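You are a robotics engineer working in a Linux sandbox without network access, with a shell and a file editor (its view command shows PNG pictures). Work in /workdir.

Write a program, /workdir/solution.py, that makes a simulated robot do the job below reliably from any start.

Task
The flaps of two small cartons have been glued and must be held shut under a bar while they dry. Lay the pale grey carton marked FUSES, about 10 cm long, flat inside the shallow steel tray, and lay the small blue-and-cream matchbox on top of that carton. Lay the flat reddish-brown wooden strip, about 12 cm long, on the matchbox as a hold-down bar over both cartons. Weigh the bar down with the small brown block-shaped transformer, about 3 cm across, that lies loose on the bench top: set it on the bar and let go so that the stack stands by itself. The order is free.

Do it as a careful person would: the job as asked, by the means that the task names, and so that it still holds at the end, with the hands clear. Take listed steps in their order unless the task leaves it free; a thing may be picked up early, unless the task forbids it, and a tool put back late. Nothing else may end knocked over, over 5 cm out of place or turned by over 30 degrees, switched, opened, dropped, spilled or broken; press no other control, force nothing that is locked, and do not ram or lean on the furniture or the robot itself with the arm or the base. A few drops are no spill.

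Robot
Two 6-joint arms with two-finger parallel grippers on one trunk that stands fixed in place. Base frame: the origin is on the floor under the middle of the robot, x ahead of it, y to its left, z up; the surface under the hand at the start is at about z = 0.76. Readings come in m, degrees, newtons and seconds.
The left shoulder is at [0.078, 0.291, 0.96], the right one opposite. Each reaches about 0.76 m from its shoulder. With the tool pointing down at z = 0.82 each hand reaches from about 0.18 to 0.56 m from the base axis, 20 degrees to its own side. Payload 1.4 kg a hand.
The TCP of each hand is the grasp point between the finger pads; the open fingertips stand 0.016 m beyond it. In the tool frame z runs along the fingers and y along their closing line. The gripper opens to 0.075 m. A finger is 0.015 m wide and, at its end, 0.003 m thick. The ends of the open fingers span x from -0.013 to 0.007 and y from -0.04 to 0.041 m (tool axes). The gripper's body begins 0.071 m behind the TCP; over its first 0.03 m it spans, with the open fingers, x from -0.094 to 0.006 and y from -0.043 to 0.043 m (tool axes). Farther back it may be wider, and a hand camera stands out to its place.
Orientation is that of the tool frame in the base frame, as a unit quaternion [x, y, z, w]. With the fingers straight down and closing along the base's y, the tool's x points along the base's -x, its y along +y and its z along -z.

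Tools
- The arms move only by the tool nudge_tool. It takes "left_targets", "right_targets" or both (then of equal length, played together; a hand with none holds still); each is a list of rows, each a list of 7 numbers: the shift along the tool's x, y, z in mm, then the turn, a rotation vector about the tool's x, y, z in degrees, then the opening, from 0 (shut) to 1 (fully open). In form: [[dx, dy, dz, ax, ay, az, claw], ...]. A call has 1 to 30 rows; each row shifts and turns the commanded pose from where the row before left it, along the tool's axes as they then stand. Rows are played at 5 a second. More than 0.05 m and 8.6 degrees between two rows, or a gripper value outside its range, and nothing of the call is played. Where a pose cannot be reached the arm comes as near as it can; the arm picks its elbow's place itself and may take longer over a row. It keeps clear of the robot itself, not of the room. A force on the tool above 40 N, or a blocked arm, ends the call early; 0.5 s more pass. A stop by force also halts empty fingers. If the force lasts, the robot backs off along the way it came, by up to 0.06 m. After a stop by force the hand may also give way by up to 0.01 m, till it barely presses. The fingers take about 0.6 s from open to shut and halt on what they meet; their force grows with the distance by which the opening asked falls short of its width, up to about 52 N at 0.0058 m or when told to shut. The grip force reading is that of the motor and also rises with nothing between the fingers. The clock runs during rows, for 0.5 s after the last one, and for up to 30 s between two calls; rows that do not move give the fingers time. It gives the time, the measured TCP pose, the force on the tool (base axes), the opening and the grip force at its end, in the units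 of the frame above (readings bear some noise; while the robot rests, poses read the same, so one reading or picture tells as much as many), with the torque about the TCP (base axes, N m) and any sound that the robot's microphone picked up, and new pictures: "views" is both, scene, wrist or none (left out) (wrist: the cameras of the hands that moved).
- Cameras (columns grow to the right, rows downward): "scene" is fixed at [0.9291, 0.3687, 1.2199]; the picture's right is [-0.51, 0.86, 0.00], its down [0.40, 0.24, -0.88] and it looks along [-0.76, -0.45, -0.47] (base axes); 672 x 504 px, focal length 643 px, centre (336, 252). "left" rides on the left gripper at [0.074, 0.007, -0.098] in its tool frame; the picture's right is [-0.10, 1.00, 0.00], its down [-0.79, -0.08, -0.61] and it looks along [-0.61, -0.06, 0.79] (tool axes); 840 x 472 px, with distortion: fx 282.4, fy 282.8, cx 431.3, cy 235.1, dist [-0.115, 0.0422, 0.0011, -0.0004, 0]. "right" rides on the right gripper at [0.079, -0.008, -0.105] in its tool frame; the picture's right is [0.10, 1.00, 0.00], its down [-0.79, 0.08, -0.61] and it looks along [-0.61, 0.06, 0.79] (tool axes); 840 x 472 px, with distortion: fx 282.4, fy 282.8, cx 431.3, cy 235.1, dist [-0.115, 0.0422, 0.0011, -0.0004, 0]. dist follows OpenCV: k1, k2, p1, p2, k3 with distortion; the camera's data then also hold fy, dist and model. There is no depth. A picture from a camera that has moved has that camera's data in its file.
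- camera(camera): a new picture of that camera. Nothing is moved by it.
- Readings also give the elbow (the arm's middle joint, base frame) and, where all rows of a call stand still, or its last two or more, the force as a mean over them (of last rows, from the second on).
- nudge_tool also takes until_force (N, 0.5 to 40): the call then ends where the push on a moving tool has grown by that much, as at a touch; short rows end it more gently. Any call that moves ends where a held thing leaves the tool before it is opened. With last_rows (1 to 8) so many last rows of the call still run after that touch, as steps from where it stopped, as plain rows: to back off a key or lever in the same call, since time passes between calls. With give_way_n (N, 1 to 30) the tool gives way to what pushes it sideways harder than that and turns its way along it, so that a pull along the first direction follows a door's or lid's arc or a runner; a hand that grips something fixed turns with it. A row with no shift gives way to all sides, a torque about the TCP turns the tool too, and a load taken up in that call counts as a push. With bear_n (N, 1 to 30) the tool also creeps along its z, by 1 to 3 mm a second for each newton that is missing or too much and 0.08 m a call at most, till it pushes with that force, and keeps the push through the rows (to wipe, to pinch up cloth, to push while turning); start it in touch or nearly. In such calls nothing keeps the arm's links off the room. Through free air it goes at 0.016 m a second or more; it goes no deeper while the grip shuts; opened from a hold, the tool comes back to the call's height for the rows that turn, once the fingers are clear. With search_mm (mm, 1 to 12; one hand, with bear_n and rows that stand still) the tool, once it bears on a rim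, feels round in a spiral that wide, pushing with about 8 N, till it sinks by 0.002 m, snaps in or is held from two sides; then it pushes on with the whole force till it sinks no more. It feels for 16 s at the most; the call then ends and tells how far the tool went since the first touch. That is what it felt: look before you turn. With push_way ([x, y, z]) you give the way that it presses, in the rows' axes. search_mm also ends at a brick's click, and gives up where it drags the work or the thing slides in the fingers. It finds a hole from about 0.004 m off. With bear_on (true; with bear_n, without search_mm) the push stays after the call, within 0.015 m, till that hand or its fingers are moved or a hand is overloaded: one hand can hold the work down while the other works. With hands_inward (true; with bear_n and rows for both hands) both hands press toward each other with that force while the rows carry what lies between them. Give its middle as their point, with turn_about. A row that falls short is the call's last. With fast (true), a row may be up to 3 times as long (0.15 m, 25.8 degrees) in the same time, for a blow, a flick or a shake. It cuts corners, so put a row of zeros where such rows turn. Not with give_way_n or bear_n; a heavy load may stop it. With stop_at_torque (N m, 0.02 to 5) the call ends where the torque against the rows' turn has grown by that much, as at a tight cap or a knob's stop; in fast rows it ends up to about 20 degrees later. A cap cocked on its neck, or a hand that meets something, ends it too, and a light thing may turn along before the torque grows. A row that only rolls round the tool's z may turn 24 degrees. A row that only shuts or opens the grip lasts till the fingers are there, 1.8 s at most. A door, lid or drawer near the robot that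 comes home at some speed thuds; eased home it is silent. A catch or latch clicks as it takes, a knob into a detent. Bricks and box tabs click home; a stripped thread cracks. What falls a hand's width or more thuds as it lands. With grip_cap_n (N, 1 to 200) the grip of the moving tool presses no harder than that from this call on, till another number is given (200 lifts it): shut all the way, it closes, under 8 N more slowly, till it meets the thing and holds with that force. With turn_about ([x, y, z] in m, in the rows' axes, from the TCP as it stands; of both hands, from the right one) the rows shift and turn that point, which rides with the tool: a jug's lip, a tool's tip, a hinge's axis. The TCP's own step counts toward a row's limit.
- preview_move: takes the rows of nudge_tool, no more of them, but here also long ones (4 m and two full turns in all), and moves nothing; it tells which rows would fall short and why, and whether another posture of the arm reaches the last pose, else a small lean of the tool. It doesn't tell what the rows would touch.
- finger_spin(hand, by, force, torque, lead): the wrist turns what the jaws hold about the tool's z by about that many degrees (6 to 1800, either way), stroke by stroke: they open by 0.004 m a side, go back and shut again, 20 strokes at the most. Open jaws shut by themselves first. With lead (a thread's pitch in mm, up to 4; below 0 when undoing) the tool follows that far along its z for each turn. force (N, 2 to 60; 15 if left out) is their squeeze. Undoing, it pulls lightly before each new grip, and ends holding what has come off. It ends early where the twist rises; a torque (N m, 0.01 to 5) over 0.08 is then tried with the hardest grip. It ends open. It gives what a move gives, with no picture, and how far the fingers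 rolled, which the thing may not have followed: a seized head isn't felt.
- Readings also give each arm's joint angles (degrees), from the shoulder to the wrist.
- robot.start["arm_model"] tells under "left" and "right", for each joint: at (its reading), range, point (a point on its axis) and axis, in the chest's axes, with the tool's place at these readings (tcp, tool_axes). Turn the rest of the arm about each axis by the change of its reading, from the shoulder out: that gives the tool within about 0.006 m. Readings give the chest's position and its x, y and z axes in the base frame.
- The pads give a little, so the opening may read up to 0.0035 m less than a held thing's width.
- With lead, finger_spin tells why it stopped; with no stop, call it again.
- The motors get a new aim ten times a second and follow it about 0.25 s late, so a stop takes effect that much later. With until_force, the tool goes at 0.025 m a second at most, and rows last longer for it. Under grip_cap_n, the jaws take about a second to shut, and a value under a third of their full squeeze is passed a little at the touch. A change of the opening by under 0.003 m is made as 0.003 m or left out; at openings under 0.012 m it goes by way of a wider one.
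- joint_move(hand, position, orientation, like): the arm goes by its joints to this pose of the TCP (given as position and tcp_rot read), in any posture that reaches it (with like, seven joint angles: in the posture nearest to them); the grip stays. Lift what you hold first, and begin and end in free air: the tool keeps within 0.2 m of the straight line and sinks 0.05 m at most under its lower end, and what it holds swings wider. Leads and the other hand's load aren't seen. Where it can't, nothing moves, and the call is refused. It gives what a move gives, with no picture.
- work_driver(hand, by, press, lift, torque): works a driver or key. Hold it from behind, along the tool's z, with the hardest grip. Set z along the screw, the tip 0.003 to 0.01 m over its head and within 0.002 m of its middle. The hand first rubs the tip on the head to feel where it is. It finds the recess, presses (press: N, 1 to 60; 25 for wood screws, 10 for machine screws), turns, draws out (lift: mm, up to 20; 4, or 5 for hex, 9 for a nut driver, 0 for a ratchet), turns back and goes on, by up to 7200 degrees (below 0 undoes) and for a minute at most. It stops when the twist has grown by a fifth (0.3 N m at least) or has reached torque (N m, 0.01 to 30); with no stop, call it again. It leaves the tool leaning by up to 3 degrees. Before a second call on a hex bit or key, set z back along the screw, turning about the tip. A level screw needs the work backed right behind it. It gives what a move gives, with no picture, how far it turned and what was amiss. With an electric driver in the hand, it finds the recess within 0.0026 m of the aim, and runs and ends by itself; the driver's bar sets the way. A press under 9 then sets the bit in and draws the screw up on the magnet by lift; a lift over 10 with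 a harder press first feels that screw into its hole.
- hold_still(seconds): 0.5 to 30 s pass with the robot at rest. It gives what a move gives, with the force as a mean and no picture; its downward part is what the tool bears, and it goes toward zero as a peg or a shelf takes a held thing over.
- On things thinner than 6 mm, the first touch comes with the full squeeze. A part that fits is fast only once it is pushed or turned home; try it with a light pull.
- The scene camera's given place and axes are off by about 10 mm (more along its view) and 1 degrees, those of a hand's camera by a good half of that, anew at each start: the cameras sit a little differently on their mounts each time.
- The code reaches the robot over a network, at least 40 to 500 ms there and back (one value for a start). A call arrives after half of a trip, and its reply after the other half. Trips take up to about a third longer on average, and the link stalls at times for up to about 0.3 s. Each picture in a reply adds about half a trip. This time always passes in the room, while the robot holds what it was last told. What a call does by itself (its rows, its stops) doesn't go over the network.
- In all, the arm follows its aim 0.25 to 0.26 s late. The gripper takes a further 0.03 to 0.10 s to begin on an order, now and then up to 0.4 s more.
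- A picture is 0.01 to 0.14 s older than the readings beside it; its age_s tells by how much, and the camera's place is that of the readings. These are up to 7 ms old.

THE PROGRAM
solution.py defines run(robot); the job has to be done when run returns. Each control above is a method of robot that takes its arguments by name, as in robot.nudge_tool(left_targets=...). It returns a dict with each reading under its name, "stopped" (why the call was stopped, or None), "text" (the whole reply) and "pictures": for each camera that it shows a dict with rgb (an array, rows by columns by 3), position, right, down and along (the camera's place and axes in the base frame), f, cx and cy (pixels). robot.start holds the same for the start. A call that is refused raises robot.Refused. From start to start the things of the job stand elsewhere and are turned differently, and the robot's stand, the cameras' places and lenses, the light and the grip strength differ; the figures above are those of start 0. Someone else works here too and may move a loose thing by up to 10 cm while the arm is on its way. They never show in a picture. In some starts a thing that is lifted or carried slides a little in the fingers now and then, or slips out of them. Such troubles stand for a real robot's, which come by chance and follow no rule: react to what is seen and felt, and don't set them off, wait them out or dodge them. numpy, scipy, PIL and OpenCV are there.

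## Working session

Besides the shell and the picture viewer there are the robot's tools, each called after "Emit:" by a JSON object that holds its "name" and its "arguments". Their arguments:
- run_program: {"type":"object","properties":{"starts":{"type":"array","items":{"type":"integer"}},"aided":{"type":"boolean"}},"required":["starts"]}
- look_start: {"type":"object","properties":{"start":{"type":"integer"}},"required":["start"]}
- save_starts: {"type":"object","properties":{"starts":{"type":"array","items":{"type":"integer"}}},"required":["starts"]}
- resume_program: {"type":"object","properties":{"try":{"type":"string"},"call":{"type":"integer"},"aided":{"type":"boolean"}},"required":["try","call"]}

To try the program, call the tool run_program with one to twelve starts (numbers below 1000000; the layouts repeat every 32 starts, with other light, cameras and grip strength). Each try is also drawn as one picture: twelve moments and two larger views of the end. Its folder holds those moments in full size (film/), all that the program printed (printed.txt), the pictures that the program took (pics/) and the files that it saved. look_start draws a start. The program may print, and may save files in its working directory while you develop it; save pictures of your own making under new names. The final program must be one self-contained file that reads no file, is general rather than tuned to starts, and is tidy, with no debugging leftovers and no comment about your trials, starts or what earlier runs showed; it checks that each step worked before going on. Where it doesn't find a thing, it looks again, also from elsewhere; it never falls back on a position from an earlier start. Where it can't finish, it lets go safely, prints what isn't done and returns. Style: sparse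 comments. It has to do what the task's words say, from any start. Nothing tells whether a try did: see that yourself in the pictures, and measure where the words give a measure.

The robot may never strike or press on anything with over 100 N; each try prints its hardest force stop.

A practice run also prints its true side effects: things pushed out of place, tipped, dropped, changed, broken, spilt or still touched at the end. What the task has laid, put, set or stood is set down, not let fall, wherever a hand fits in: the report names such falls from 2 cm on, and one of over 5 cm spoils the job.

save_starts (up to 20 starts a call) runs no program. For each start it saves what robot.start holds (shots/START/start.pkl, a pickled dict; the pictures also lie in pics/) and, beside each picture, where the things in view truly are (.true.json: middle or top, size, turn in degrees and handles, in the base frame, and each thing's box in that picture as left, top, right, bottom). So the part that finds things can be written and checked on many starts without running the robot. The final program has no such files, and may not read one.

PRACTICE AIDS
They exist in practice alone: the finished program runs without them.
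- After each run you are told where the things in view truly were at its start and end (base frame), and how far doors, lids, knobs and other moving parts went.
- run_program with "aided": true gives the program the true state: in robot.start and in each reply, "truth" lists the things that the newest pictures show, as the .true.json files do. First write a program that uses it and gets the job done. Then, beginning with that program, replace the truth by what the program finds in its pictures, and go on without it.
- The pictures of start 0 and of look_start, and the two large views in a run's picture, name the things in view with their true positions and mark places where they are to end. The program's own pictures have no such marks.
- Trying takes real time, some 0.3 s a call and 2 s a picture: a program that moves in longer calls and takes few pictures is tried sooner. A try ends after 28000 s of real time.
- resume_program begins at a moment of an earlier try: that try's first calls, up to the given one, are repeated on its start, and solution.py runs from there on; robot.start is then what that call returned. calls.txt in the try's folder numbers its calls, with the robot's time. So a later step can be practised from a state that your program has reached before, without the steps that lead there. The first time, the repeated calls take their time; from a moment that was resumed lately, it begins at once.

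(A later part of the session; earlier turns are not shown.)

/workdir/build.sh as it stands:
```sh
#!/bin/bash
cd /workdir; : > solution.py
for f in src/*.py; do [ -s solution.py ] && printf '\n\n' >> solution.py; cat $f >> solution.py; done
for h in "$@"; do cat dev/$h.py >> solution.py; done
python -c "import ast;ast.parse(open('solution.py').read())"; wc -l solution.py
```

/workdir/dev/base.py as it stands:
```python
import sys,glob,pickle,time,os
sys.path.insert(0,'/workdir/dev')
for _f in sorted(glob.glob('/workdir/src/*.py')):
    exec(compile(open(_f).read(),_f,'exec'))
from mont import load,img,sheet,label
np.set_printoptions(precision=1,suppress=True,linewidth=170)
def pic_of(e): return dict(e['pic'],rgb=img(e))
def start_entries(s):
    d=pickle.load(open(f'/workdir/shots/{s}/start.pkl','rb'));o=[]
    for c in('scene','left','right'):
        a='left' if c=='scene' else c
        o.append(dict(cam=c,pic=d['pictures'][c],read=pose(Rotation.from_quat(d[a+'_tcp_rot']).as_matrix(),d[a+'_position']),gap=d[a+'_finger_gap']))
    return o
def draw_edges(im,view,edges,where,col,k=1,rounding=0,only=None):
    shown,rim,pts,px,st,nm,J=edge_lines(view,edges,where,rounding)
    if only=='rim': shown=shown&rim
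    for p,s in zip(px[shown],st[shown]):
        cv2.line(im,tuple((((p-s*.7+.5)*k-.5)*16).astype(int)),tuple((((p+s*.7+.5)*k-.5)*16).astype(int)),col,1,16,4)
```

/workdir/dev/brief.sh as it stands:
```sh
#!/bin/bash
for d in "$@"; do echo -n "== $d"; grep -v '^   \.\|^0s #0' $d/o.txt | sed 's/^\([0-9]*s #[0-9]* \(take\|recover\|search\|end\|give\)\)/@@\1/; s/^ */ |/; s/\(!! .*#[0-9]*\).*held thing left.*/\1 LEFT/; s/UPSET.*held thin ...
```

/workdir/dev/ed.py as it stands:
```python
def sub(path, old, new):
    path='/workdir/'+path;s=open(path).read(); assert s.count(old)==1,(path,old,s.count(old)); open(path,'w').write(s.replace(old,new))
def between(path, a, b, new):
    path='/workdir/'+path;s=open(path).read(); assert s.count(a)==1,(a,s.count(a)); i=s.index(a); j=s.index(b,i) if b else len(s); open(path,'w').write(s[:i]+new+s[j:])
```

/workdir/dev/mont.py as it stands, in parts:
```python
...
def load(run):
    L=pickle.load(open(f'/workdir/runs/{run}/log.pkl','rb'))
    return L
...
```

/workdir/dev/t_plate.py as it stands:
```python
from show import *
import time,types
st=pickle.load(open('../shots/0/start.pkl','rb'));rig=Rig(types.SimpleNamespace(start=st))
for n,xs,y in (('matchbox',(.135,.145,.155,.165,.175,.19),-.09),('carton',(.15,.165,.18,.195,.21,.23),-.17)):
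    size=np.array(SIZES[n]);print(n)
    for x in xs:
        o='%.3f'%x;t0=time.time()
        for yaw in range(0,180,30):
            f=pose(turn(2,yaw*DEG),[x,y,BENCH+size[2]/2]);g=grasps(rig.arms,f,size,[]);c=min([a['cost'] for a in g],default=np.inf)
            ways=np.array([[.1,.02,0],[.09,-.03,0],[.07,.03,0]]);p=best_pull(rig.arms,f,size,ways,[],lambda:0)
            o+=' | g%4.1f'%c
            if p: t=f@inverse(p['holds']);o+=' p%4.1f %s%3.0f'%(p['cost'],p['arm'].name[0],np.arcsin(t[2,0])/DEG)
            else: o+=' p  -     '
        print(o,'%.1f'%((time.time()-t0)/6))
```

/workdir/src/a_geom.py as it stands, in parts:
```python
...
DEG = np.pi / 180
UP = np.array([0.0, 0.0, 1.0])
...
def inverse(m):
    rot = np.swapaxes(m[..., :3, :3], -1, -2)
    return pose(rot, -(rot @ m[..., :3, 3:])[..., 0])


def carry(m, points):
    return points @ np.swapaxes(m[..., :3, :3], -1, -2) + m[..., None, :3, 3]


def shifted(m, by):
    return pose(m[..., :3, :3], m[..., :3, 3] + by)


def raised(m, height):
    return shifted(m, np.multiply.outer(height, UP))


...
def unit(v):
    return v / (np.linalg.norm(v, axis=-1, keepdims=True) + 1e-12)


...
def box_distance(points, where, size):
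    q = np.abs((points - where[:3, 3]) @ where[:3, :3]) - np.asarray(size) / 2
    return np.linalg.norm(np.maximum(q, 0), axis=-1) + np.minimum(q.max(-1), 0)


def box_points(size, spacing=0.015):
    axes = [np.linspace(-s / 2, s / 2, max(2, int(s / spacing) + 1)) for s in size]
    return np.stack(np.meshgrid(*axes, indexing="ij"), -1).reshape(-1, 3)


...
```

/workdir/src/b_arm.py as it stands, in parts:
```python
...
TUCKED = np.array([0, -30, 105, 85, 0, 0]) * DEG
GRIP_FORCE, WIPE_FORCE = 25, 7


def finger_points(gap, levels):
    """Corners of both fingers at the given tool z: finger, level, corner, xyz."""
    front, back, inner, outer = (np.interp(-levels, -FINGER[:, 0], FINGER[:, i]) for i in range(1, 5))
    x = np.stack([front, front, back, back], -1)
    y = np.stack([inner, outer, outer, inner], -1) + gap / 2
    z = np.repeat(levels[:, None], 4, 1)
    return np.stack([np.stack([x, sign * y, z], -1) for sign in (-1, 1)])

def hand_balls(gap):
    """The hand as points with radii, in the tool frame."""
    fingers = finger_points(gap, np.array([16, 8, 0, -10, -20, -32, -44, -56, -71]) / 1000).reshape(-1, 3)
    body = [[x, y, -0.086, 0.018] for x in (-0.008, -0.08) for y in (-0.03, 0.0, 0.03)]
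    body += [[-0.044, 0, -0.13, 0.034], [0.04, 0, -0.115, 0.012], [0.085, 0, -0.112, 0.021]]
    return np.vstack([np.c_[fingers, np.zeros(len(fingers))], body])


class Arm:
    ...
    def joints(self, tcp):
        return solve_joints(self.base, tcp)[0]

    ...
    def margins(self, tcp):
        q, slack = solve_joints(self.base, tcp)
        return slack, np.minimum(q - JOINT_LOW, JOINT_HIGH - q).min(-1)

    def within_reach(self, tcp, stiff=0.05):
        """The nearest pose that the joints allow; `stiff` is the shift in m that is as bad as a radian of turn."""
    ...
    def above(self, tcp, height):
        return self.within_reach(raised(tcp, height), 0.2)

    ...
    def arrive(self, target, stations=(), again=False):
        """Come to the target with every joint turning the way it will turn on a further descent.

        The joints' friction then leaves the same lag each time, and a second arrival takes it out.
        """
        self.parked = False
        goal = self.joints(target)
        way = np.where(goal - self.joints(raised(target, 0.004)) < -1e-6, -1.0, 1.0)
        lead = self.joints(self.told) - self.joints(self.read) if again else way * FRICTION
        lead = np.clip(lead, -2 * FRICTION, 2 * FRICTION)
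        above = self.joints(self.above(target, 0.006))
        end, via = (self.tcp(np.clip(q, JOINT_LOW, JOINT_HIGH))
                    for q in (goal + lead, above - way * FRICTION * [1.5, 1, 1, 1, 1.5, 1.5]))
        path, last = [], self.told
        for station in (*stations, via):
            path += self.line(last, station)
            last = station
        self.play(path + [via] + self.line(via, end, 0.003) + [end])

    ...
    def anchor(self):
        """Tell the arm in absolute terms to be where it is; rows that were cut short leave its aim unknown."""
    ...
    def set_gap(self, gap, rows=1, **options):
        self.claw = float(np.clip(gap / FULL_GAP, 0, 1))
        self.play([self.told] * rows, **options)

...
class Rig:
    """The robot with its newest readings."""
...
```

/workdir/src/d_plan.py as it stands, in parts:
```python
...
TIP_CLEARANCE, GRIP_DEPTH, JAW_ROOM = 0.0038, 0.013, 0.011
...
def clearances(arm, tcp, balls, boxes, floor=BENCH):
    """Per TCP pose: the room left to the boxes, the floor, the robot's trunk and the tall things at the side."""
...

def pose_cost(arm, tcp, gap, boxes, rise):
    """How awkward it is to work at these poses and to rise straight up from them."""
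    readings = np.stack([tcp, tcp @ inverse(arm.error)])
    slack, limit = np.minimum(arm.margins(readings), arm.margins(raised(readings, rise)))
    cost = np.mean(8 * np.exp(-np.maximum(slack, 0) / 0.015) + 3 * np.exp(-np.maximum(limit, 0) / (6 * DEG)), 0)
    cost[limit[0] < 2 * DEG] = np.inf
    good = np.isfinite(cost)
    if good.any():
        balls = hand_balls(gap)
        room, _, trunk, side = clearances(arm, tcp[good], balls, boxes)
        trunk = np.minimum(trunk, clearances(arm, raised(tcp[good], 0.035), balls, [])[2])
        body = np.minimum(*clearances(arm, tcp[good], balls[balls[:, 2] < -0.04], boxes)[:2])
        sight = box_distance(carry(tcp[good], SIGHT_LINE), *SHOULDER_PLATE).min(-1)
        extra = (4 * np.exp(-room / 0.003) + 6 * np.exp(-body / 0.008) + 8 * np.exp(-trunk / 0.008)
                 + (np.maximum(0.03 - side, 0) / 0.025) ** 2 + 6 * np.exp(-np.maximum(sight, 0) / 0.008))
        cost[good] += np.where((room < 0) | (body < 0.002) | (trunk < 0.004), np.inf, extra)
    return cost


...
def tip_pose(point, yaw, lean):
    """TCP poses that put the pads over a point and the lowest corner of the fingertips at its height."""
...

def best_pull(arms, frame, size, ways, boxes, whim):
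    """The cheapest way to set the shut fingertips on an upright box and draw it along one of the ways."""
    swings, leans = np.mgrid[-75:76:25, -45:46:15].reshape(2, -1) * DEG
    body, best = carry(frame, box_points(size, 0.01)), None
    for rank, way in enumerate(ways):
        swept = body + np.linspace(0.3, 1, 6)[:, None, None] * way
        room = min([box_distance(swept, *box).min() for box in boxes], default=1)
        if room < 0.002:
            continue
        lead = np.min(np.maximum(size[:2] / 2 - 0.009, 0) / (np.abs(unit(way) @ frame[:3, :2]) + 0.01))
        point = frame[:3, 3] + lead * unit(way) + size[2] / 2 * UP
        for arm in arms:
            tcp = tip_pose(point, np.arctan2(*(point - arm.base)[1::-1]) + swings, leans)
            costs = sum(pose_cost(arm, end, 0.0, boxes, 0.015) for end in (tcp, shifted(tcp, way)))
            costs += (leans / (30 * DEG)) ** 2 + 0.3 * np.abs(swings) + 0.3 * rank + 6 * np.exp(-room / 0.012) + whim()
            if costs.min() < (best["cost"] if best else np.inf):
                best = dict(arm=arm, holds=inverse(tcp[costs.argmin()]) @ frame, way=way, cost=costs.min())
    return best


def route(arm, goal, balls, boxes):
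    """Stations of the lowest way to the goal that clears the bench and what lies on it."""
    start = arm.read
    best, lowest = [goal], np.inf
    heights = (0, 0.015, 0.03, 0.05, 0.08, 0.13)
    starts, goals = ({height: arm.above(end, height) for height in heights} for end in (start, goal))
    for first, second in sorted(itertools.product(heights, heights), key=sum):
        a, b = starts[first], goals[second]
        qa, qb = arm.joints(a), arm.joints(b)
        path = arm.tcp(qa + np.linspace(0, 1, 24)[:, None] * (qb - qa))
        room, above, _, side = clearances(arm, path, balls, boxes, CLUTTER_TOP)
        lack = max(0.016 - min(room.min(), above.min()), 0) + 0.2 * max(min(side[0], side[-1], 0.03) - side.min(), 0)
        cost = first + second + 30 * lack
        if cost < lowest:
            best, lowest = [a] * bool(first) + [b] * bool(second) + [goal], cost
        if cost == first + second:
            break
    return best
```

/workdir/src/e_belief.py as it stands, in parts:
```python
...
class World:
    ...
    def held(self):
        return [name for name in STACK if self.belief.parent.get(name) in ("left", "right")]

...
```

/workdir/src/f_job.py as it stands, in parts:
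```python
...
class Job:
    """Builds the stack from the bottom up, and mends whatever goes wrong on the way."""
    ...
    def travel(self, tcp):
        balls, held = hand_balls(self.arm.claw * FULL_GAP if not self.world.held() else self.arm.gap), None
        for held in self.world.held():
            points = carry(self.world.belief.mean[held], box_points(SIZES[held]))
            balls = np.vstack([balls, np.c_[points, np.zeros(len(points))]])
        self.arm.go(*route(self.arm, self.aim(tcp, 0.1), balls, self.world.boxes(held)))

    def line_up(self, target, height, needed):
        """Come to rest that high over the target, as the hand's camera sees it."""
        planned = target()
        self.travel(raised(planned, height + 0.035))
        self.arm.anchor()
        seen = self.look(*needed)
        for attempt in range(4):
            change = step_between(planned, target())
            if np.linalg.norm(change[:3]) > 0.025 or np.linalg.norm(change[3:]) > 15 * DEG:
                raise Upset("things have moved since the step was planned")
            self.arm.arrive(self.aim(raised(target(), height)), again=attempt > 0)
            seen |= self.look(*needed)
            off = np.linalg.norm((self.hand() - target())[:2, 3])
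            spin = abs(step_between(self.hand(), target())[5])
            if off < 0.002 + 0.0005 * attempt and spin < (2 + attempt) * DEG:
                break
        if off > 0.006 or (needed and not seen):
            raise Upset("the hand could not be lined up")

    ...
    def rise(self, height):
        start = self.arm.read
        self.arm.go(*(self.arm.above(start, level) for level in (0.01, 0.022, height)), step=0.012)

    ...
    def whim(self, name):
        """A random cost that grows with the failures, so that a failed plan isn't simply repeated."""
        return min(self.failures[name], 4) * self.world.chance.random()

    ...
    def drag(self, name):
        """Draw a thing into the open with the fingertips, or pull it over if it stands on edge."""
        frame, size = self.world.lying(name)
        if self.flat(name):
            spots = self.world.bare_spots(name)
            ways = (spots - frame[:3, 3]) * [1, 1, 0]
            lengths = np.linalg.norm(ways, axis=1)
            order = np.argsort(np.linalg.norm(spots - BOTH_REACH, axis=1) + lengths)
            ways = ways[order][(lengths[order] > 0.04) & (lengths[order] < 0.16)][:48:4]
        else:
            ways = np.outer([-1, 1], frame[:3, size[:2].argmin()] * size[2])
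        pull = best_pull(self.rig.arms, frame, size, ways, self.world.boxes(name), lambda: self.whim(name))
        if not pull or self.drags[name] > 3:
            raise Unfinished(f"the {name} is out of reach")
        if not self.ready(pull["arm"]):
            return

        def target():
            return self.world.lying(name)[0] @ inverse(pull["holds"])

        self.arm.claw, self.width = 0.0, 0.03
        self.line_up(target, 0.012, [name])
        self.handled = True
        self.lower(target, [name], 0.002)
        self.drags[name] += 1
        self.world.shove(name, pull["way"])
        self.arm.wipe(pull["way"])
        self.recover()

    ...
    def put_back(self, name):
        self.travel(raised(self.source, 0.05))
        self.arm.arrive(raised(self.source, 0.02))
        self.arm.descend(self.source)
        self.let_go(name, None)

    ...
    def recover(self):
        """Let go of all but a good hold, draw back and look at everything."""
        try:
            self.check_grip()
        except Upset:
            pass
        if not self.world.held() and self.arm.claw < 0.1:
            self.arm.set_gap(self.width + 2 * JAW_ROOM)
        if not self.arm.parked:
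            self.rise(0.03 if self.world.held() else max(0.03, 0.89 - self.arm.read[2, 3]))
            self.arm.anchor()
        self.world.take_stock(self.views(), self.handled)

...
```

```bash
cd /workdir/dev; export OMP_NUM_THREADS=1 OPENBLAS_NUM_THREADS=1; PYTHONPATH=. python - <<'EOF'
from ed import *
sub('src/b_arm.py','''GRIP_FORCE, WIPE_FORCE = 25, 7

''','''GRIP_FORCE, WIPE_FORCE = 25, 7
CLEAR_OF_PLATE = 0.205


def lifted(tcp, height):
    """A pose that much higher; close to the robot's shoulder plate, farther ahead as well."""
    ahead = np.clip(CLEAR_OF_PLATE - tcp[..., 0, 3], 0, height)
    return shifted(raised(tcp, height), np.multiply.outer(ahead, [1, 0, 0]))

''')
sub('src/b_arm.py','return self.within_reach(raised(tcp, height), 0.2)','return self.within_reach(lifted(tcp, height), 0.2)')
sub('src/b_arm.py','above = self.joints(self.above(target, 0.006))','above = self.joints(self.within_reach(raised(target, 0.006), 0.2))')
sub('src/d_plan.py','''def pose_cost(arm, tcp, gap, boxes, rise):
    """How awkward it is to work at these poses and to rise straight up from them."""''','''def pose_cost(arm, tcp, gap, boxes, rise, headroom=0.03):
    """How awkward it is to work at these poses and to rise from them."""''')
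sub('src/d_plan.py','''        trunk = np.minimum(trunk, clearances(arm, raised(tcp[good], 0.035), balls, [])[2])
''','''        for above in raised(tcp[good], headroom), lifted(tcp[good], headroom + 0.03):
            trunk = np.minimum(trunk, clearances(arm, above, balls, [])[2])
''')
between('src/d_plan.py','def best_pull(','def route(','''def best_pull(arms, frame, size, ways, boxes, whim):
    """The cheapest way to set the shut fingertips on an upright box and draw it along one of the ways."""
    swings, leans = np.mgrid[-100:101:25, -45:46:15].reshape(2, -1) * DEG
    body, best = carry(frame, box_points(size, 0.01)), None
    inner = np.maximum(size[:2] / 2 - 0.007, 0)
    corners = np.array(list(itertools.product((-1, 1), repeat=2))) * inner @ frame[:3, :2].T
    for rank, way in enumerate(ways):
        swept = body + np.linspace(0.3, 1, 6)[:, None, None] * way
        room = min([box_distance(swept, *box).min() for box in boxes], default=1)
        if room < 0.002:
            continue
        lead = unit(way) * np.min(np.maximum(inner - 0.002, 0) / (np.abs(unit(way) @ frame[:3, :2]) + 0.01))
        for arm, (odd, offset) in itertools.product(arms, [(0, lead), (2, corners[(corners @ way).argmax()])]):
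            point = frame[:3, 3] + offset + size[2] / 2 * UP
            tcp = tip_pose(point, np.arctan2(*(point - arm.base)[1::-1]) + swings, leans)
            costs = sum(pose_cost(arm, end, 0.0, boxes, 0.015, 0.012) for end in (tcp, shifted(tcp, way)))
            costs += (leans / (30 * DEG)) ** 2 + 0.3 * np.abs(swings) + 0.3 * rank + 6 * np.exp(-room / 0.012)
            costs += odd + whim()
            if costs.min() < (best["cost"] if best else np.inf):
                best = dict(arm=arm, holds=inverse(tcp[costs.argmin()]) @ frame, way=way, cost=costs.min())
    return best


''')
sub('src/f_job.py','self.travel(raised(planned, height + 0.035))','self.travel(lifted(planned, height + 0.035))')
sub('src/f_job.py','self.line_up(target, 0.012, [name])','self.line_up(target, 0.008, [name])')
sub('src/f_job.py','self.travel(raised(self.source, 0.05))','self.travel(lifted(self.source, 0.05))')
sub('src/f_job.py','''        if not self.world.held() and self.arm.claw < 0.1:
            self.arm.set_gap(self.width + 2 * JAW_ROOM)
''','''        if not self.world.held() and self.arm.claw < 0.1:
            if self.arm.gap < 0.003:
                self.rise(0.03)
            self.arm.set_gap(self.width + 2 * JAW_ROOM)
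''')
EOF
python t_plate.py
```

```text
matchbox
0.135 | g inf p  -      | g inf p  -      | g inf p  -      | g inf p  -      | g inf p  -      | g inf p  -      0.1
0.145 | g inf p  -      | g inf p  -      | g inf p  -      | g inf p  -      | g inf p  -      | g inf p  -      0.1
0.155 | g inf p  -      | g inf p14.1 r 15 | g inf p  -      | g inf p  -      | g inf p  -      | g inf p14.1 r 15 0.1
0.165 | g inf p 7.7 r 30 | g inf p 6.7 r 30 | g inf p 7.9 r 30 | g inf p13.9 l 15 | g inf p 7.9 r 30 | g inf p 6.7 r 30 0.1
0.175 | g12.8 p 3.3 r 30 | g inf p 3.2 r 30 | g inf p 4.5 r 30 | g13.0 p 5.7 r 30 | g inf p 4.4 r 30 | g inf p 3.7 r 30 0.1
0.190 | g 4.0 p 1.9 r 30 | g 8.7 p 1.8 r 30 | g inf p 2.0 r 30 | g 4.3 p 2.2 r 30 | g16.2 p 2.2 r 30 | g 8.7 p 2.0 r 30 0.1
carton
0.150 | g inf p 2.8 r 30 | g inf p 2.6 r 30 | g inf p 4.9 r 30 | g inf p  -      | g inf p 4.8 r 30 | g inf p 3.0 r 30 0.1
0.165 | g inf p 0.9 r 15 | g inf p 0.8 r 15 | g inf p 2.8 r 30 | g inf p 4.6 r 30 | g inf p 2.6 r 30 | g inf p 1.4 r 15 0.1
0.180 | g 9.9 p 0.4 r 15 | g inf p 0.4 r 15 | g inf p 1.0 r 15 | g inf p 1.8 r 15 | g inf p 1.1 r 15 | g inf p 0.7 r 15 0.1
0.195 | g 3.2 p 0.2 r  0 | g 9.7 p 0.2 r  0 | g inf p 0.4 r 15 | g inf p 0.5 r 15 | g inf p 0.5 r 15 | g 9.7 p 0.4 r 15 0.1
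0.210 | g 1.9 p 0.2 r  0 | g 2.6 p 0.2 r  0 | g 8.1 p 0.2 r  0 | g inf p 0.3 r  0 | g12.2 p 0.3 r  0 | g 2.6 p 0.2 r  0 0.1
0.230 | g 1.3 p 0.1 r  0 | g 1.2 p 0.1 r  0 | g 2.3 p 0.1 r  0 | g10.0 p 0.2 r  0 | g 2.8 p 0.2 r  0 | g 1.2 p 0.1 r  0 0.1
```

```bash
cd /workdir/dev; export OMP_NUM_THREADS=1 OPENBLAS_NUM_THREADS=1; cat > t_plate2.py <<'EOF'
from show import *
import types
st=pickle.load(open('../shots/0/start.pkl','rb'));rig=Rig(types.SimpleNamespace(start=st))
for x in(.172,.165,.16,.155):
  for arm in rig.arms:
    pt=np.array([x,-.08,.774]);rad=np.arctan2(*(pt-arm.base)[1::-1])
    yaw,lean=np.mgrid[-180:180:15,-50:51:10].reshape(2,-1)*DEG
    tcp=tip_pose(pt,rad+yaw,lean);c=pose_cost(arm,tcp,0.,[],.015,.012);b=hand_balls(0.)
    tr=np.minimum(clearances(arm,tcp,b,[])[2],clearances(arm,raised(tcp,.012),b,[])[2]);lim=arm.margins(tcp)[1]
    i=c.argmin();j=np.where(lim>2*DEG,tr,-1).argmax();k=tr.argmax()
    print(x,arm.name,'best cost %.1f swing %.0f lean %.0f | best trunk within limits %.1f swing %.0f lean %.0f cost %.1f| any %.1f swing %.0f lean %.0f'%(c[i],yaw[i]/DEG,lean[i]/DEG,tr[j]*1e3,yaw[j]/DEG,lean[j]/DEG,c[j],tr[k]*1e3,yaw[k]/DEG,lean[k]/DEG),arm.joints(tcp[k])/DEG)
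EOF
python t_plate2.py
```

```text
0.172 left best cost inf swing -180 lean -50 | best trunk within limits 2.9 swing -90 lean 50 cost inf| any 3.5 swing -105 lean 50 [-59.8  58.2  70.4  81.2 -42.2 130.5]
0.172 right best cost inf swing -180 lean -50 | best trunk within limits 2.6 swing -60 lean -30 cost inf| any 3.4 swing 120 lean 50 [  45.8   39.1  110.2   71.8   31.4 -149.2]
0.165 left best cost inf swing -180 lean -50 | best trunk within limits -2.1 swing 75 lean -50 cost inf| any -2.1 swing 75 lean -50 [-54.9  75.4  53.1  85.6 -39.1 -42.9]
0.165 right best cost inf swing -180 lean -50 | best trunk within limits -2.4 swing -60 lean -50 cost inf| any -2.4 swing -60 lean -50 [41.2 56.7 96.6 70.4 27.2 25.6]
0.16 left best cost inf swing -180 lean -50 | best trunk within limits -5.1 swing 75 lean -40 cost inf| any -5.1 swing 60 lean -40 [-60.2  76.9  42.7  91.1 -27.  -37.4]
0.16 right best cost inf swing -180 lean -50 | best trunk within limits -5.1 swing -75 lean -40 cost inf| any -5.1 swing -75 lean -40 [ 38.9  42.5 114.8  51.9  28.7  40.8]
0.155 left best cost inf swing -180 lean -50 | best trunk within limits -6.1 swing 75 lean -50 cost inf| any -6.1 swing 75 lean -50 [-56.2  74.7  54.6  84.9 -39.  -42.8]
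0.155 right best cost inf swing -180 lean -50 | best trunk within limits -6.6 swing -60 lean -50 cost inf| any -6.6 swing -60 lean -50 [43.1 56.1 97.8 69.8 27.1 25.4]
```

```bash
cd /workdir; cat > dev/resumed.py <<'EOF'

_init=Job.__init__
def _resumed(self,robot):
    _init(self,robot);self.handled=True
    for arm in self.rig.arms: arm.anchor()
Job.__init__=_resumed
EOF
./build.sh resumed hook; tail -3 runs/026_start142/calls.txt
```

```text
1780 solution.py
104 157.5 s camera
105 165.9 s nudge_tool
106 166.8 s nudge_tool
```

Emit:
{"name": "resume_program", "arguments": {"try": "026_start142", "call": 106, "aided": true}}

```text
start 142: the program ran to its end; ended at 377 s after 60 calls; force stops 0; side effects: none; picture: runs/027_start142/film.png
truly, at the start (base frame, m): fuse box middle [0.365, -0.18, 0.775], turned -15.0 degrees; parts tray middle [0.533, 0.003, 0.77], turned -90.0 degrees; matchbox middle [0.229, -0.033, 0.767], turned 17.0 degrees; wooden offcut middle [0.356, 0.043, 0.766], turned 40.0 degrees; small transformer middle [0.559, 0.134, 0.769], turned 45.0 degrees; AA battery middle [0.486, -0.15, 0.767], turned 130.0 degrees; AA battery middle [0.507, -0.129, 0.767], turned 138.0 degrees; dusting brush middle [0.535, -0.3, 0.766], turned 115.0 degrees; black test button middle [0.601, -0.173, 0.78], slid to -0.0 (shut 0.0, open 0.001); sprung battery contact middle [0.614, -0.107, 0.785], slid to -0.0 (shut 0.0, open 0.004); battery checker middle [0.608, -0.142, 0.775], turned -143.0 degrees; anode lead middle [0.458, -0.486, 0.897]; solder reel middle [0.679, -0.296, 0.773], turned 5.0 degrees; opened television middle [0.423, -0.576, 0.926], turned 78.0 degrees; yoke harness middle [0.446, -0.541, 0.867]; TV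 main board middle [0.501, -0.493, 0.807], turned 78.0 degrees
truly, at the end (base frame, m): fuse box middle [0.532, 0.003, 0.779], turned -179.0 degrees; parts tray middle [0.533, 0.003, 0.77], turned -90.0 degrees; matchbox middle [0.158, -0.081, 0.767], turned 27.0 degrees; wooden offcut middle [0.356, 0.043, 0.766], turned 40.0 degrees; small transformer middle [0.559, 0.134, 0.769], turned 45.0 degrees
truly, parts that move: black test button slides from 0 (shut) to 1 (open) mm: -0 at the start, -0 to -0 on the way, -0 at the end; sprung battery contact slides from 0 (shut) to 4 (open) mm: -0 at the start, -0 to -0 on the way, -0 at the end
Trying again: the matchbox is not where it was
Not done: the matchbox was not found. Not stacked: matchbox, strip, transformer.
```

```bash
cd /workdir; grep -v "^   \. [0-9]" runs/027_start142/o.txt | cut -c1-170 | head -40; grep "^   \. [0-9]" runs/027_start142/o.txt | sed -n 1,10p | cut -c1-170; cd dev; export OMP_NUM_THREADS=1 OPENBLAS_NUM_THREADS=1; python show.py 027_start142 4,5,6,7 1.5 b tray 2>&1 | tail -1
```

```text
168s #2 search tray @0
   .168s #2 survey  @0
   seek carton True [533 -1 775] up [ 0. -0.  1.] on None best 2.21 2.21 2.21 2.21 true [532 3 779] 0
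   seek matchbox False best 1.71 1.70 1.69 1.68 true [158 -81 767] 0
   seek strip True [357 39 766] up [0. 0. 1.] on None best 2.45 2.42 2.41 2.40 true [356 43 766] 0
   seek transformer True [550 132 769] up [-0.  0.  1.] on None best 2.03 1.99 1.96 1.92 true [559 134 769] 0
   seek tray False best 1.81 1.80 1.47 1.45 true [533 3 770] 0
   seek matchbox False best 1.83 1.77 1.77 1.76 true [158 -81 767] 0
   seek tray False best 1.87 1.75 1.52 1.51 true [533 3 770] 0
175s #7 search tray @2
   .175s #7 survey  @2
   seek matchbox False best 1.87 1.80 1.77 1.77 true [158 -81 767] 0
   seek tray False best 1.47 1.43 1.33 1.33 true [533 3 770] 0
   seek matchbox False best 1.81 1.79 1.78 1.78 true [158 -81 767] 0
   seek tray False best 1.77 1.62 1.42 1.35 true [533 3 770] 0
206s #12 search tray @4
   .206s #12 survey  @4
   seek matchbox False best 1.76 1.75 1.74 1.71 true [158 -81 767] 0
   seek tray False best 1.68 1.61 1.59 1.40 true [533 3 770] 0
   seek matchbox False best 1.76 1.75 1.74 1.74 true [158 -81 767] 0
   seek tray True [526 5 770] up [-0. -0.  1.] on None best 1.74 1.63 1.51 1.51 true [533 3 770] 0
226s #17 search matchbox @6
   .226s #17 survey  @6
   seek matchbox True [506 -225 768] up [0.5 0.3 0.8] on None best 1.89 1.88 1.80 1.78 true [158 -81 767] 0
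243s #21 take matchbox @8
   plan right lean -15 w 0.036 gap 0.058 cost 1.2
   UPSET 260s #27 the matchbox is not where it was
260s #27 recover  @10
   seek matchbox False best 1.80 1.79 1.79 1.77 true [158 -81 767] 0
   seek matchbox False best 1.87 1.79 1.79 1.79 true [158 -81 767] 0
265s #32 search matchbox @12
   .265s #32 survey  @12
   seek matchbox False best 1.81 1.81 1.79 1.77 true [158 -81 767] 0
   seek matchbox False best 1.89 1.81 1.79 1.77 true [158 -81 767] 0
277s #36 search matchbox @14
   .277s #36 survey  @14
   seek matchbox False best 1.84 1.79 1.78 1.75 true [158 -81 767] 0
   seek matchbox False best 1.80 1.78 1.75 1.74 true [158 -81 767] 0
297s #41 search matchbox @16
   .297s #41 survey  @16
   . 3 s  carto+ 1.79/1.79 v1.0 strip+ 2.19/2.19 v1.0 trans+ 1.95/1.95 v1.0
   . 2 r  carto+ 2.09/2.10 v0.9 strip+ 2.06/2.07 v1.0
   . 5 s  carto+ 1.76/1.77 v1.0 strip+ 2.21/2.21 v1.0 trans+ 1.92/1.93 v1.0
   . 4 l  carto+ 2.03/2.13 v0.9 strip+ 2.34/2.34 v0.7 trans+ 1.72/1.75 v1.0
   . 7 s  tray+ 1.81/1.73 v0.4 carto+ 2.38/2.39 v0.7 strip+ 2.20/2.19 v1.0 trans+ 1.92/1.93 v1.0
   . 6 l  tray+ 1.30/1.27 v1.0 carto+ 2.31/2.34 v0.9 strip+ 2.46/2.46 v1.0 trans+ 1.67/1.72 v1.0
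   . 9 s  tray+ 1.76/1.66 v0.4 carto+ 2.33/2.35 v0.7 strip+ 2.20/2.19 v1.0 match+ 1.28/1.27/1.38 v1.0 trans+ 1.94/1.93 v1.0
   . 8 r  carto+ 1.83/1.85 v0.3 match- 0.39/0.46/0.57/0.98 v1.0
   . 11 s  tray+ 1.73/1.70 v0.4 carto+ 2.36/2.37 v0.7 strip+ 2.18/2.18 v1.0 match+ 1.36/1.37/1.29 v1.0 trans+ 1.90/1.91 v1.0
   . 10 r  tray? 1.21/1.04/1.07/1.04 v0.3 carto+ 2.00/2.00 v0.4 match- 0.46/0.48/0.63/1.17 v1.0
```

```bash
cd /workdir; sed -i 's/_init(self,robot);self.handled=True/_init(self,robot);self.handled=True;self.world.last_place["matchbox"]=np.array([.229,-.033,.767])/' dev/resumed.py; ./build.sh resumed hook
```

```text
1780 solution.py
```

Emit:
{"name": "resume_program", "arguments": {"try": "026_start142", "call": 106, "aided": true}}

```text
start 142: the program ran to its end; ended at 709 s after 295 calls; force stops 0; side effects: none; picture: runs/028_start142/film.png
truly, at the start (base frame, m): fuse box middle [0.365, -0.18, 0.775], turned -15.0 degrees; parts tray middle [0.533, 0.003, 0.77], turned -90.0 degrees; matchbox middle [0.229, -0.033, 0.767], turned 17.0 degrees; wooden offcut middle [0.356, 0.043, 0.766], turned 40.0 degrees; small transformer middle [0.559, 0.134, 0.769], turned 45.0 degrees; AA battery middle [0.486, -0.15, 0.767], turned 130.0 degrees; AA battery middle [0.507, -0.129, 0.767], turned 138.0 degrees; dusting brush middle [0.535, -0.3, 0.766], turned 115.0 degrees; black test button middle [0.601, -0.173, 0.78], slid to -0.0 (shut 0.0, open 0.001); sprung battery contact middle [0.614, -0.107, 0.785], slid to -0.0 (shut 0.0, open 0.004); battery checker middle [0.608, -0.142, 0.775], turned -143.0 degrees; anode lead middle [0.458, -0.486, 0.897]; solder reel middle [0.679, -0.296, 0.773], turned 5.0 degrees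; opened television middle [0.423, -0.576, 0.926], turned 78.0 degrees; yoke harness middle [0.446, -0.541, 0.867]; TV main board middle [0.501, -0.493, 0.807], turned 78.0 degrees
truly, at the end (base frame, m): fuse box middle [0.534, 0.003, 0.779], turned 179.0 degrees; parts tray middle [0.533, 0.003, 0.77], turned -90.0 degrees; matchbox middle [0.161, -0.076, 0.767], turned 27.0 degrees; wooden offcut middle [0.384, 0.052, 0.766], turned 41.0 degrees; small transformer middle [0.559, 0.134, 0.769], turned 45.0 degrees
truly, parts that move: black test button slides from 0 (shut) to 1 (open) mm: -0 at the start, -0 to -0 on the way, -0 at the end; sprung battery contact slides from 0 (shut) to 4 (open) mm: -0 at the start, -0 to -0 on the way, -0 at the end; tester switch turns from -10 (shut) to 10 (open) degrees: -10 at the start, -10 to -10 on the way, -10 at the end
Trying again: the hand did not come down where it should
Trying again: the tray is not where it was
Trying again: the right arm stopped: out of reach
Trying again: the matchbox is not where it was
Trying again: the hand did not come down where it should
Trying again: the hand did not come down where it should
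Trying again: the matchbox is not where it was
Not done: the matchbox is out of reach. Not stacked: matchbox, strip, transformer.
```

```bash
cd /workdir; grep -v "^   \. [0-9]\|holds\|survey" runs/028_start142/o.txt | cut -c1-150 | sed -n '/take matchbox/,/take strip/p' | head -40
```

```text
400s #119 take matchbox @44
400s #119 drag matchbox @44
   !! 408s #120 None ["right hand out of reach, approached as far as the arm can: row 15 (row 15: the arm would meet the robot's body; short by 0.004 
   UPSET 408s #120 the right arm stopped: out of reach
408s #120 recover  @44
413s #126 take matchbox @46
413s #126 drag matchbox @46
   .lined [0 -2 -2] [-0.7  0.3 -0.9] E [-6.6  4.   6.6 -1.8 -2.4 -2.4]
   .down 438s #142 False [0 1 1]
   low [0 1 -1]
   wiped [70 15 0] right [222 -83 784] lean 38 [-6.9, -1.9, 7.6]
447s #146 recover  @54
   seek matchbox True [178 -69 778] up [0.  0.7 0.7] on None best 1.92 1.89 1.82 1.75 true [173 -69 778] 50
454s #153 take matchbox @56
454s #153 drag matchbox @56
   .lined [1 1 1] [ 0.2 -0.5 -0.5] E [ 4.3 -4.6 -1.8  0.3  2.5 -3.3]
   .down 493s #170 True [0 0 1]
   low [1 1 -2]
   wiped [24 11 24] left [205 -60 779] lean -50 [-2.4, 1.3, 3.2]
502s #174 recover  @64
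509s #181 take matchbox @66
   plan left lean 0 w 0.014 gap 0.036 cost 0.5
   UPSET 517s #186 the matchbox is not where it was
517s #186 recover  @68
   seek matchbox False best 1.74 1.69 1.60 1.50 true [173 -69 778] 49
   seek matchbox True [160 -65 776] up [-0.1  0.   1. ] on None best 1.91 1.84 1.75 1.68 true [173 -69 778] 49
524s #191 take matchbox @70
524s #191 drag matchbox @70
   .lined [-1 0 1] [ 0.3 -0.3 -0.6] E [-0.2  1.4  3.9 -1.7 -2.1 -1.8]
   .down 574s #211 True [4 7 0]
   UPSET 575s #214 the hand did not come down where it should
575s #214 recover  @78
584s #221 take matchbox @80
584s #221 drag matchbox @80
   .lined [-1 -1 0] [ 0.1 -0.4  0.5] E [-0.4  1.5  3.9 -1.5 -2.8 -1.9]
   .down 604s #234 True [4 6 0]
   UPSET 605s #237 the hand did not come down where it should
605s #237 recover  @86
614s #244 take matchbox @88
614s #244 drag matchbox @88
```

```bash
cd /workdir/dev; export OMP_NUM_THREADS=1 OPENBLAS_NUM_THREADS=1; PYTHONPATH=. python - <<'EOF'
from ed import *
sub('src/d_plan.py','''    inner = np.maximum(size[:2] / 2 - 0.007, 0)
    corners = np.array(list(itertools.product((-1, 1), repeat=2))) * inner @ frame[:3, :2].T
''','')
sub('src/d_plan.py','''        lead = unit(way) * np.min(np.maximum(inner - 0.002, 0) / (np.abs(unit(way) @ frame[:3, :2]) + 0.01))
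        for arm, (odd, offset) in itertools.product(arms, [(0, lead), (2, corners[(corners @ way).argmax()])]):
''','''        # Pressed too near a leading edge, the box would tip over it instead of sliding.
        along = unit(way) @ frame[:3, :2]
        inner = np.maximum(size[:2] / 2 - np.maximum(0.85 * size[2] * np.abs(along), 0.007), 0)
        lead, corner = unit(way) * np.min(inner / (np.abs(along) + 0.01)), frame[:3, :2] @ (inner * np.sign(along))
        for arm, (odd, offset) in itertools.product(arms, [(0, 0.3 * lead), (1, lead), (3, corner)]):
''')
EOF
cd ..; dev/brief.sh runs/028_start142 | cut -c1-330 | sed -n 2,9p; ./build.sh force_drag hook
```

```text
#2 search tray @0 |seek carton True [526 1 775] up [-0. -0.  1.] on None best 2.27 2.26 2.25 2.23 true [532 3 779] 0 |seek matchbox True [173 -76 767] up [0. 0. 1.] on None best 1.74 1.70 1.69 1.60 true [158 -81 767] 0 |seek strip True [358 49 766] up [ 0. -0.  1.] on None best 2.42 2.41 2.38 2.37 true [356 43 766] 0 |seek trans
#7 search tray @2 |seek tray False best 2.00 1.69 1.47 1.38 true [533 3 770] 0 |seek tray False best 1.60 1.54 1.51 1.38 true [533 3 770] 0
#12 search tray @4 |seek tray False best 1.76 1.75 1.72 1.72 true [533 3 770] 0 |seek tray False best 1.76 1.67 1.56 1.55 true [533 3 770] 0
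#17 search tray @6 |seek tray True [391 -410 770] up [0. 0. 1.] on None best 2.05 1.99 1.98 1.92 true [533 3 770] 0
#21 take carton @8 |plan right lean 45 w 0.06 gap 0.075 cost 5.8 |UPSET #44 the hand did not come down where it should
#44 recover  @16
#49 take carton @18 |plan right lean -50 w 0.06 gap 0.075 cost 6.9 |low [0 1 1] |#79 put carton @30 |UPSET #89 the tray is not where it was
#89 recover  @34 |seek tray True [540 6 770] up [-0. -0.  1.] on None best 2.10 2.07 1.85 1.82 true [533 3 770] 0 |#94 put carton @36 |low [0 1 0] rel [0 1 9] true [1 0 10] |placed True rel [1 1 9] true [1 0 9] twist -1
1780 solution.py
```

Emit:
{"name": "run_program", "arguments": {"starts": [147,148,149,154], "aided": true}}

```text
start 147: the program ran to its end; ended at 578 s after 362 calls; force stops 0; side effects: none; picture: runs/029_start147/film.png
truly, at the start (base frame, m): fuse box middle [0.467, -0.193, 0.775], turned -94.0 degrees; parts tray middle [0.583, -0.028, 0.77], turned 60.0 degrees; matchbox middle [0.419, -0.083, 0.767], turned 166.0 degrees; wooden offcut middle [0.535, 0.118, 0.766], turned 10.0 degrees; small transformer middle [0.665, 0.099, 0.769], turned 45.0 degrees; AA battery middle [0.592, -0.186, 0.767], turned 130.0 degrees; AA battery middle [0.613, -0.164, 0.767], turned 138.0 degrees; dusting brush middle [0.641, -0.335, 0.766], turned 115.0 degrees; black test button middle [0.707, -0.209, 0.78], slid to -0.0 (shut 0.0, open 0.001); anode lead middle [0.564, -0.522, 0.897]; battery checker middle [0.714, -0.177, 0.775], turned -143.0 degrees; sprung battery contact middle [0.72, -0.143, 0.785], slid to -0.0 (shut 0.0, open 0.004); opened television middle [0.529, -0.611, 0.926], turned 78.0 degrees; yoke harness middle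 [0.553, -0.577, 0.867]; TV main board middle [0.608, -0.528, 0.807], turned 78.0 degrees
truly, at the end (base frame, m): fuse box middle [0.593, -0.035, 0.779], turned -28.0 degrees; parts tray middle [0.583, -0.031, 0.77], turned 61.0 degrees; matchbox middle [0.589, -0.035, 0.801], turned 151.0 degrees; wooden offcut middle [0.587, -0.036, 0.814], turned 62.0 degrees; small transformer middle [0.586, -0.035, 0.829], turned 61.0 degrees
truly, parts that move: black test button slides from 0 (shut) to 1 (open) mm: -0 at the start, -0 to -0 on the way, -0 at the end; sprung battery contact slides from 0 (shut) to 4 (open) mm: -0 at the start, -0 to -0 on the way, -0 at the end; tester switch turns from -10 (shut) to 10 (open) degrees: -10 at the start, -10 to -10 on the way, -10 at the end
Trying again: the right arm stopped: stopped in row 6 (right hand): the held thing left the tool; the commanded pose is now the measured one
Trying again: the right arm stopped: stopped in row 5 (right hand): the held thing left the tool; the commanded pose is now the measured one
Done: the carton, matchbox, strip and transformer stand stacked in the tray.

start 148: the program ran to its end; ended at 602 s after 315 calls; force stops 0; side effects: none; picture: runs/029_start148/film.png
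truly, at the start (base frame, m): fuse box middle [0.349, -0.132, 0.775], turned 112.0 degrees; parts tray middle [0.465, -0.036, 0.77], turned -144.0 degrees; matchbox middle [0.248, -0.062, 0.767], turned -74.0 degrees; wooden offcut middle [0.496, 0.244, 0.766], turned -77.0 degrees; small transformer middle [0.594, 0.17, 0.769], turned 45.0 degrees; AA battery middle [0.521, -0.115, 0.767], turned 130.0 degrees; AA battery middle [0.542, -0.094, 0.767], turned 138.0 degrees; dusting brush middle [0.57, -0.264, 0.766], turned 115.0 degrees; anode lead middle [0.493, -0.451, 0.897]; opened television middle [0.458, -0.541, 0.926], turned 78.0 degrees; battery checker middle [0.643, -0.106, 0.775], turned -143.0 degrees
truly, at the end (base frame, m): fuse box middle [0.465, -0.035, 0.779], turned 126.0 degrees; parts tray middle [0.465, -0.036, 0.77], turned -144.0 degrees; matchbox middle [0.466, -0.036, 0.801], turned -54.0 degrees; wooden offcut middle [0.465, -0.036, 0.814], turned 36.0 degrees; small transformer middle [0.464, -0.034, 0.829], turned 36.0 degrees
truly, parts that move: sprung battery contact slides from 0 (shut) to 4 (open) mm: -0 at the start, -0 to -0 on the way, -0 at the end; black test button slides from 0 (shut) to 1 (open) mm: -0 at the start, -0 to -0 on the way, -0 at the end; tester switch turns from -10 (shut) to 10 (open) degrees: -10 at the start, -10 to -10 on the way, -10 at the end
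Done: the carton, matchbox, strip and transformer stand stacked in the tray.

start 149: the program ran to its end; ended at 694 s after 357 calls; force stops 0; side effects: none; picture: runs/029_start149/film.png
truly, at the start (base frame, m): fuse box middle [0.296, -0.24, 0.775], turned -123.0 degrees; parts tray middle [0.405, -0.014, 0.77], turned -137.0 degrees; matchbox middle [0.307, 0.042, 0.767], turned -168.0 degrees; wooden offcut middle [0.449, 0.148, 0.766], turned -83.0 degrees; small transformer middle [0.559, 0.134, 0.769], turned 45.0 degrees; AA battery middle [0.486, -0.15, 0.767], turned 130.0 degrees; AA battery middle [0.507, -0.129, 0.767], turned 138.0 degrees; dusting brush middle [0.535, -0.3, 0.766], turned 115.0 degrees; black test button middle [0.601, -0.173, 0.78], slid to -0.0 (shut 0.0, open 0.001); sprung battery contact middle [0.614, -0.107, 0.785], slid to -0.0 (shut 0.0, open 0.004); battery checker middle [0.608, -0.142, 0.775], turned -143.0 degrees; anode lead middle [0.458, -0.486, 0.897]; opened television middle [0.423, -0.576, 0.926], turned 78.0 degrees
truly, at the end (base frame, m): fuse box middle [0.407, -0.015, 0.779], turned -47.0 degrees; parts tray middle [0.405, -0.013, 0.77], turned -137.0 degrees; matchbox middle [0.409, -0.013, 0.801], turned 133.0 degrees; wooden offcut middle [0.409, -0.012, 0.814], turned -137.0 degrees; small transformer middle [0.407, -0.009, 0.829], turned -47.0 degrees
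truly, parts that move: black test button slides from 0 (shut) to 1 (open) mm: -0 at the start, -0 to -0 on the way, -0 at the end; sprung battery contact slides from 0 (shut) to 4 (open) mm: -0 at the start, -0 to -0 on the way, -0 at the end; tester switch turns from -10 (shut) to 10 (open) degrees: -10 at the start, -10 to -10 on the way, -10 at the end
Trying again: things have moved since the step was planned
Trying again: the left arm stopped: stopped in row 12 (left hand): the held thing left the tool; the commanded pose is now the measured one
Trying again: the left arm stopped: stopped in row 4 (left hand): the held thing left the tool; the commanded pose is now the measured one
Done: the carton, matchbox, strip and transformer stand stacked in the tray.

start 154: the program ran to its end; ended at 539 s after 334 calls; force stops 0; side effects: none; picture: runs/029_start154/film.png
truly, at the start (base frame, m): fuse box middle [0.31, -0.19, 0.775], turned -30.0 degrees; parts tray middle [0.376, -0.05, 0.77], turned -124.0 degrees; matchbox middle [0.225, -0.048, 0.767], turned -176.0 degrees; wooden offcut middle [0.443, 0.052, 0.766], turned -43.0 degrees; small transformer middle [0.523, 0.099, 0.769], turned 45.0 degrees; AA battery middle [0.45, -0.186, 0.767], turned 130.0 degrees; AA battery middle [0.471, -0.164, 0.767], turned 138.0 degrees; dusting brush middle [0.499, -0.335, 0.766], turned 115.0 degrees; battery checker middle [0.573, -0.177, 0.775], turned -143.0 degrees; anode lead middle [0.422, -0.521, 0.897]; solder reel middle [0.644, -0.331, 0.773], turned 5.0 degrees
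truly, at the end (base frame, m): fuse box middle [0.375, -0.047, 0.779], turned -34.0 degrees; parts tray middle [0.376, -0.05, 0.77], turned -124.0 degrees; matchbox middle [0.374, -0.047, 0.801], turned 145.0 degrees; wooden offcut middle [0.376, -0.046, 0.814], turned -124.0 degrees; small transformer middle [0.377, -0.045, 0.829], turned -33.0 degrees
truly, parts that move: tester switch turns from -10 (shut) to 10 (open) degrees: -10 at the start, -10 to -10 on the way, -10 at the end; sprung battery contact slides from 0 (shut) to 4 (open) mm: -0 at the start, -0 to -0 on the way, -0 at the end; black test button slides from 0 (shut) to 1 (open) mm: -0 at the start, -0 to -0 on the way, -0 at the end
Trying again: the left arm stopped: stopped in row 4 (left hand): the held thing left the tool; the commanded pose is now the measured one
Done: the carton, matchbox, strip and transformer stand stacked in the tray.
```

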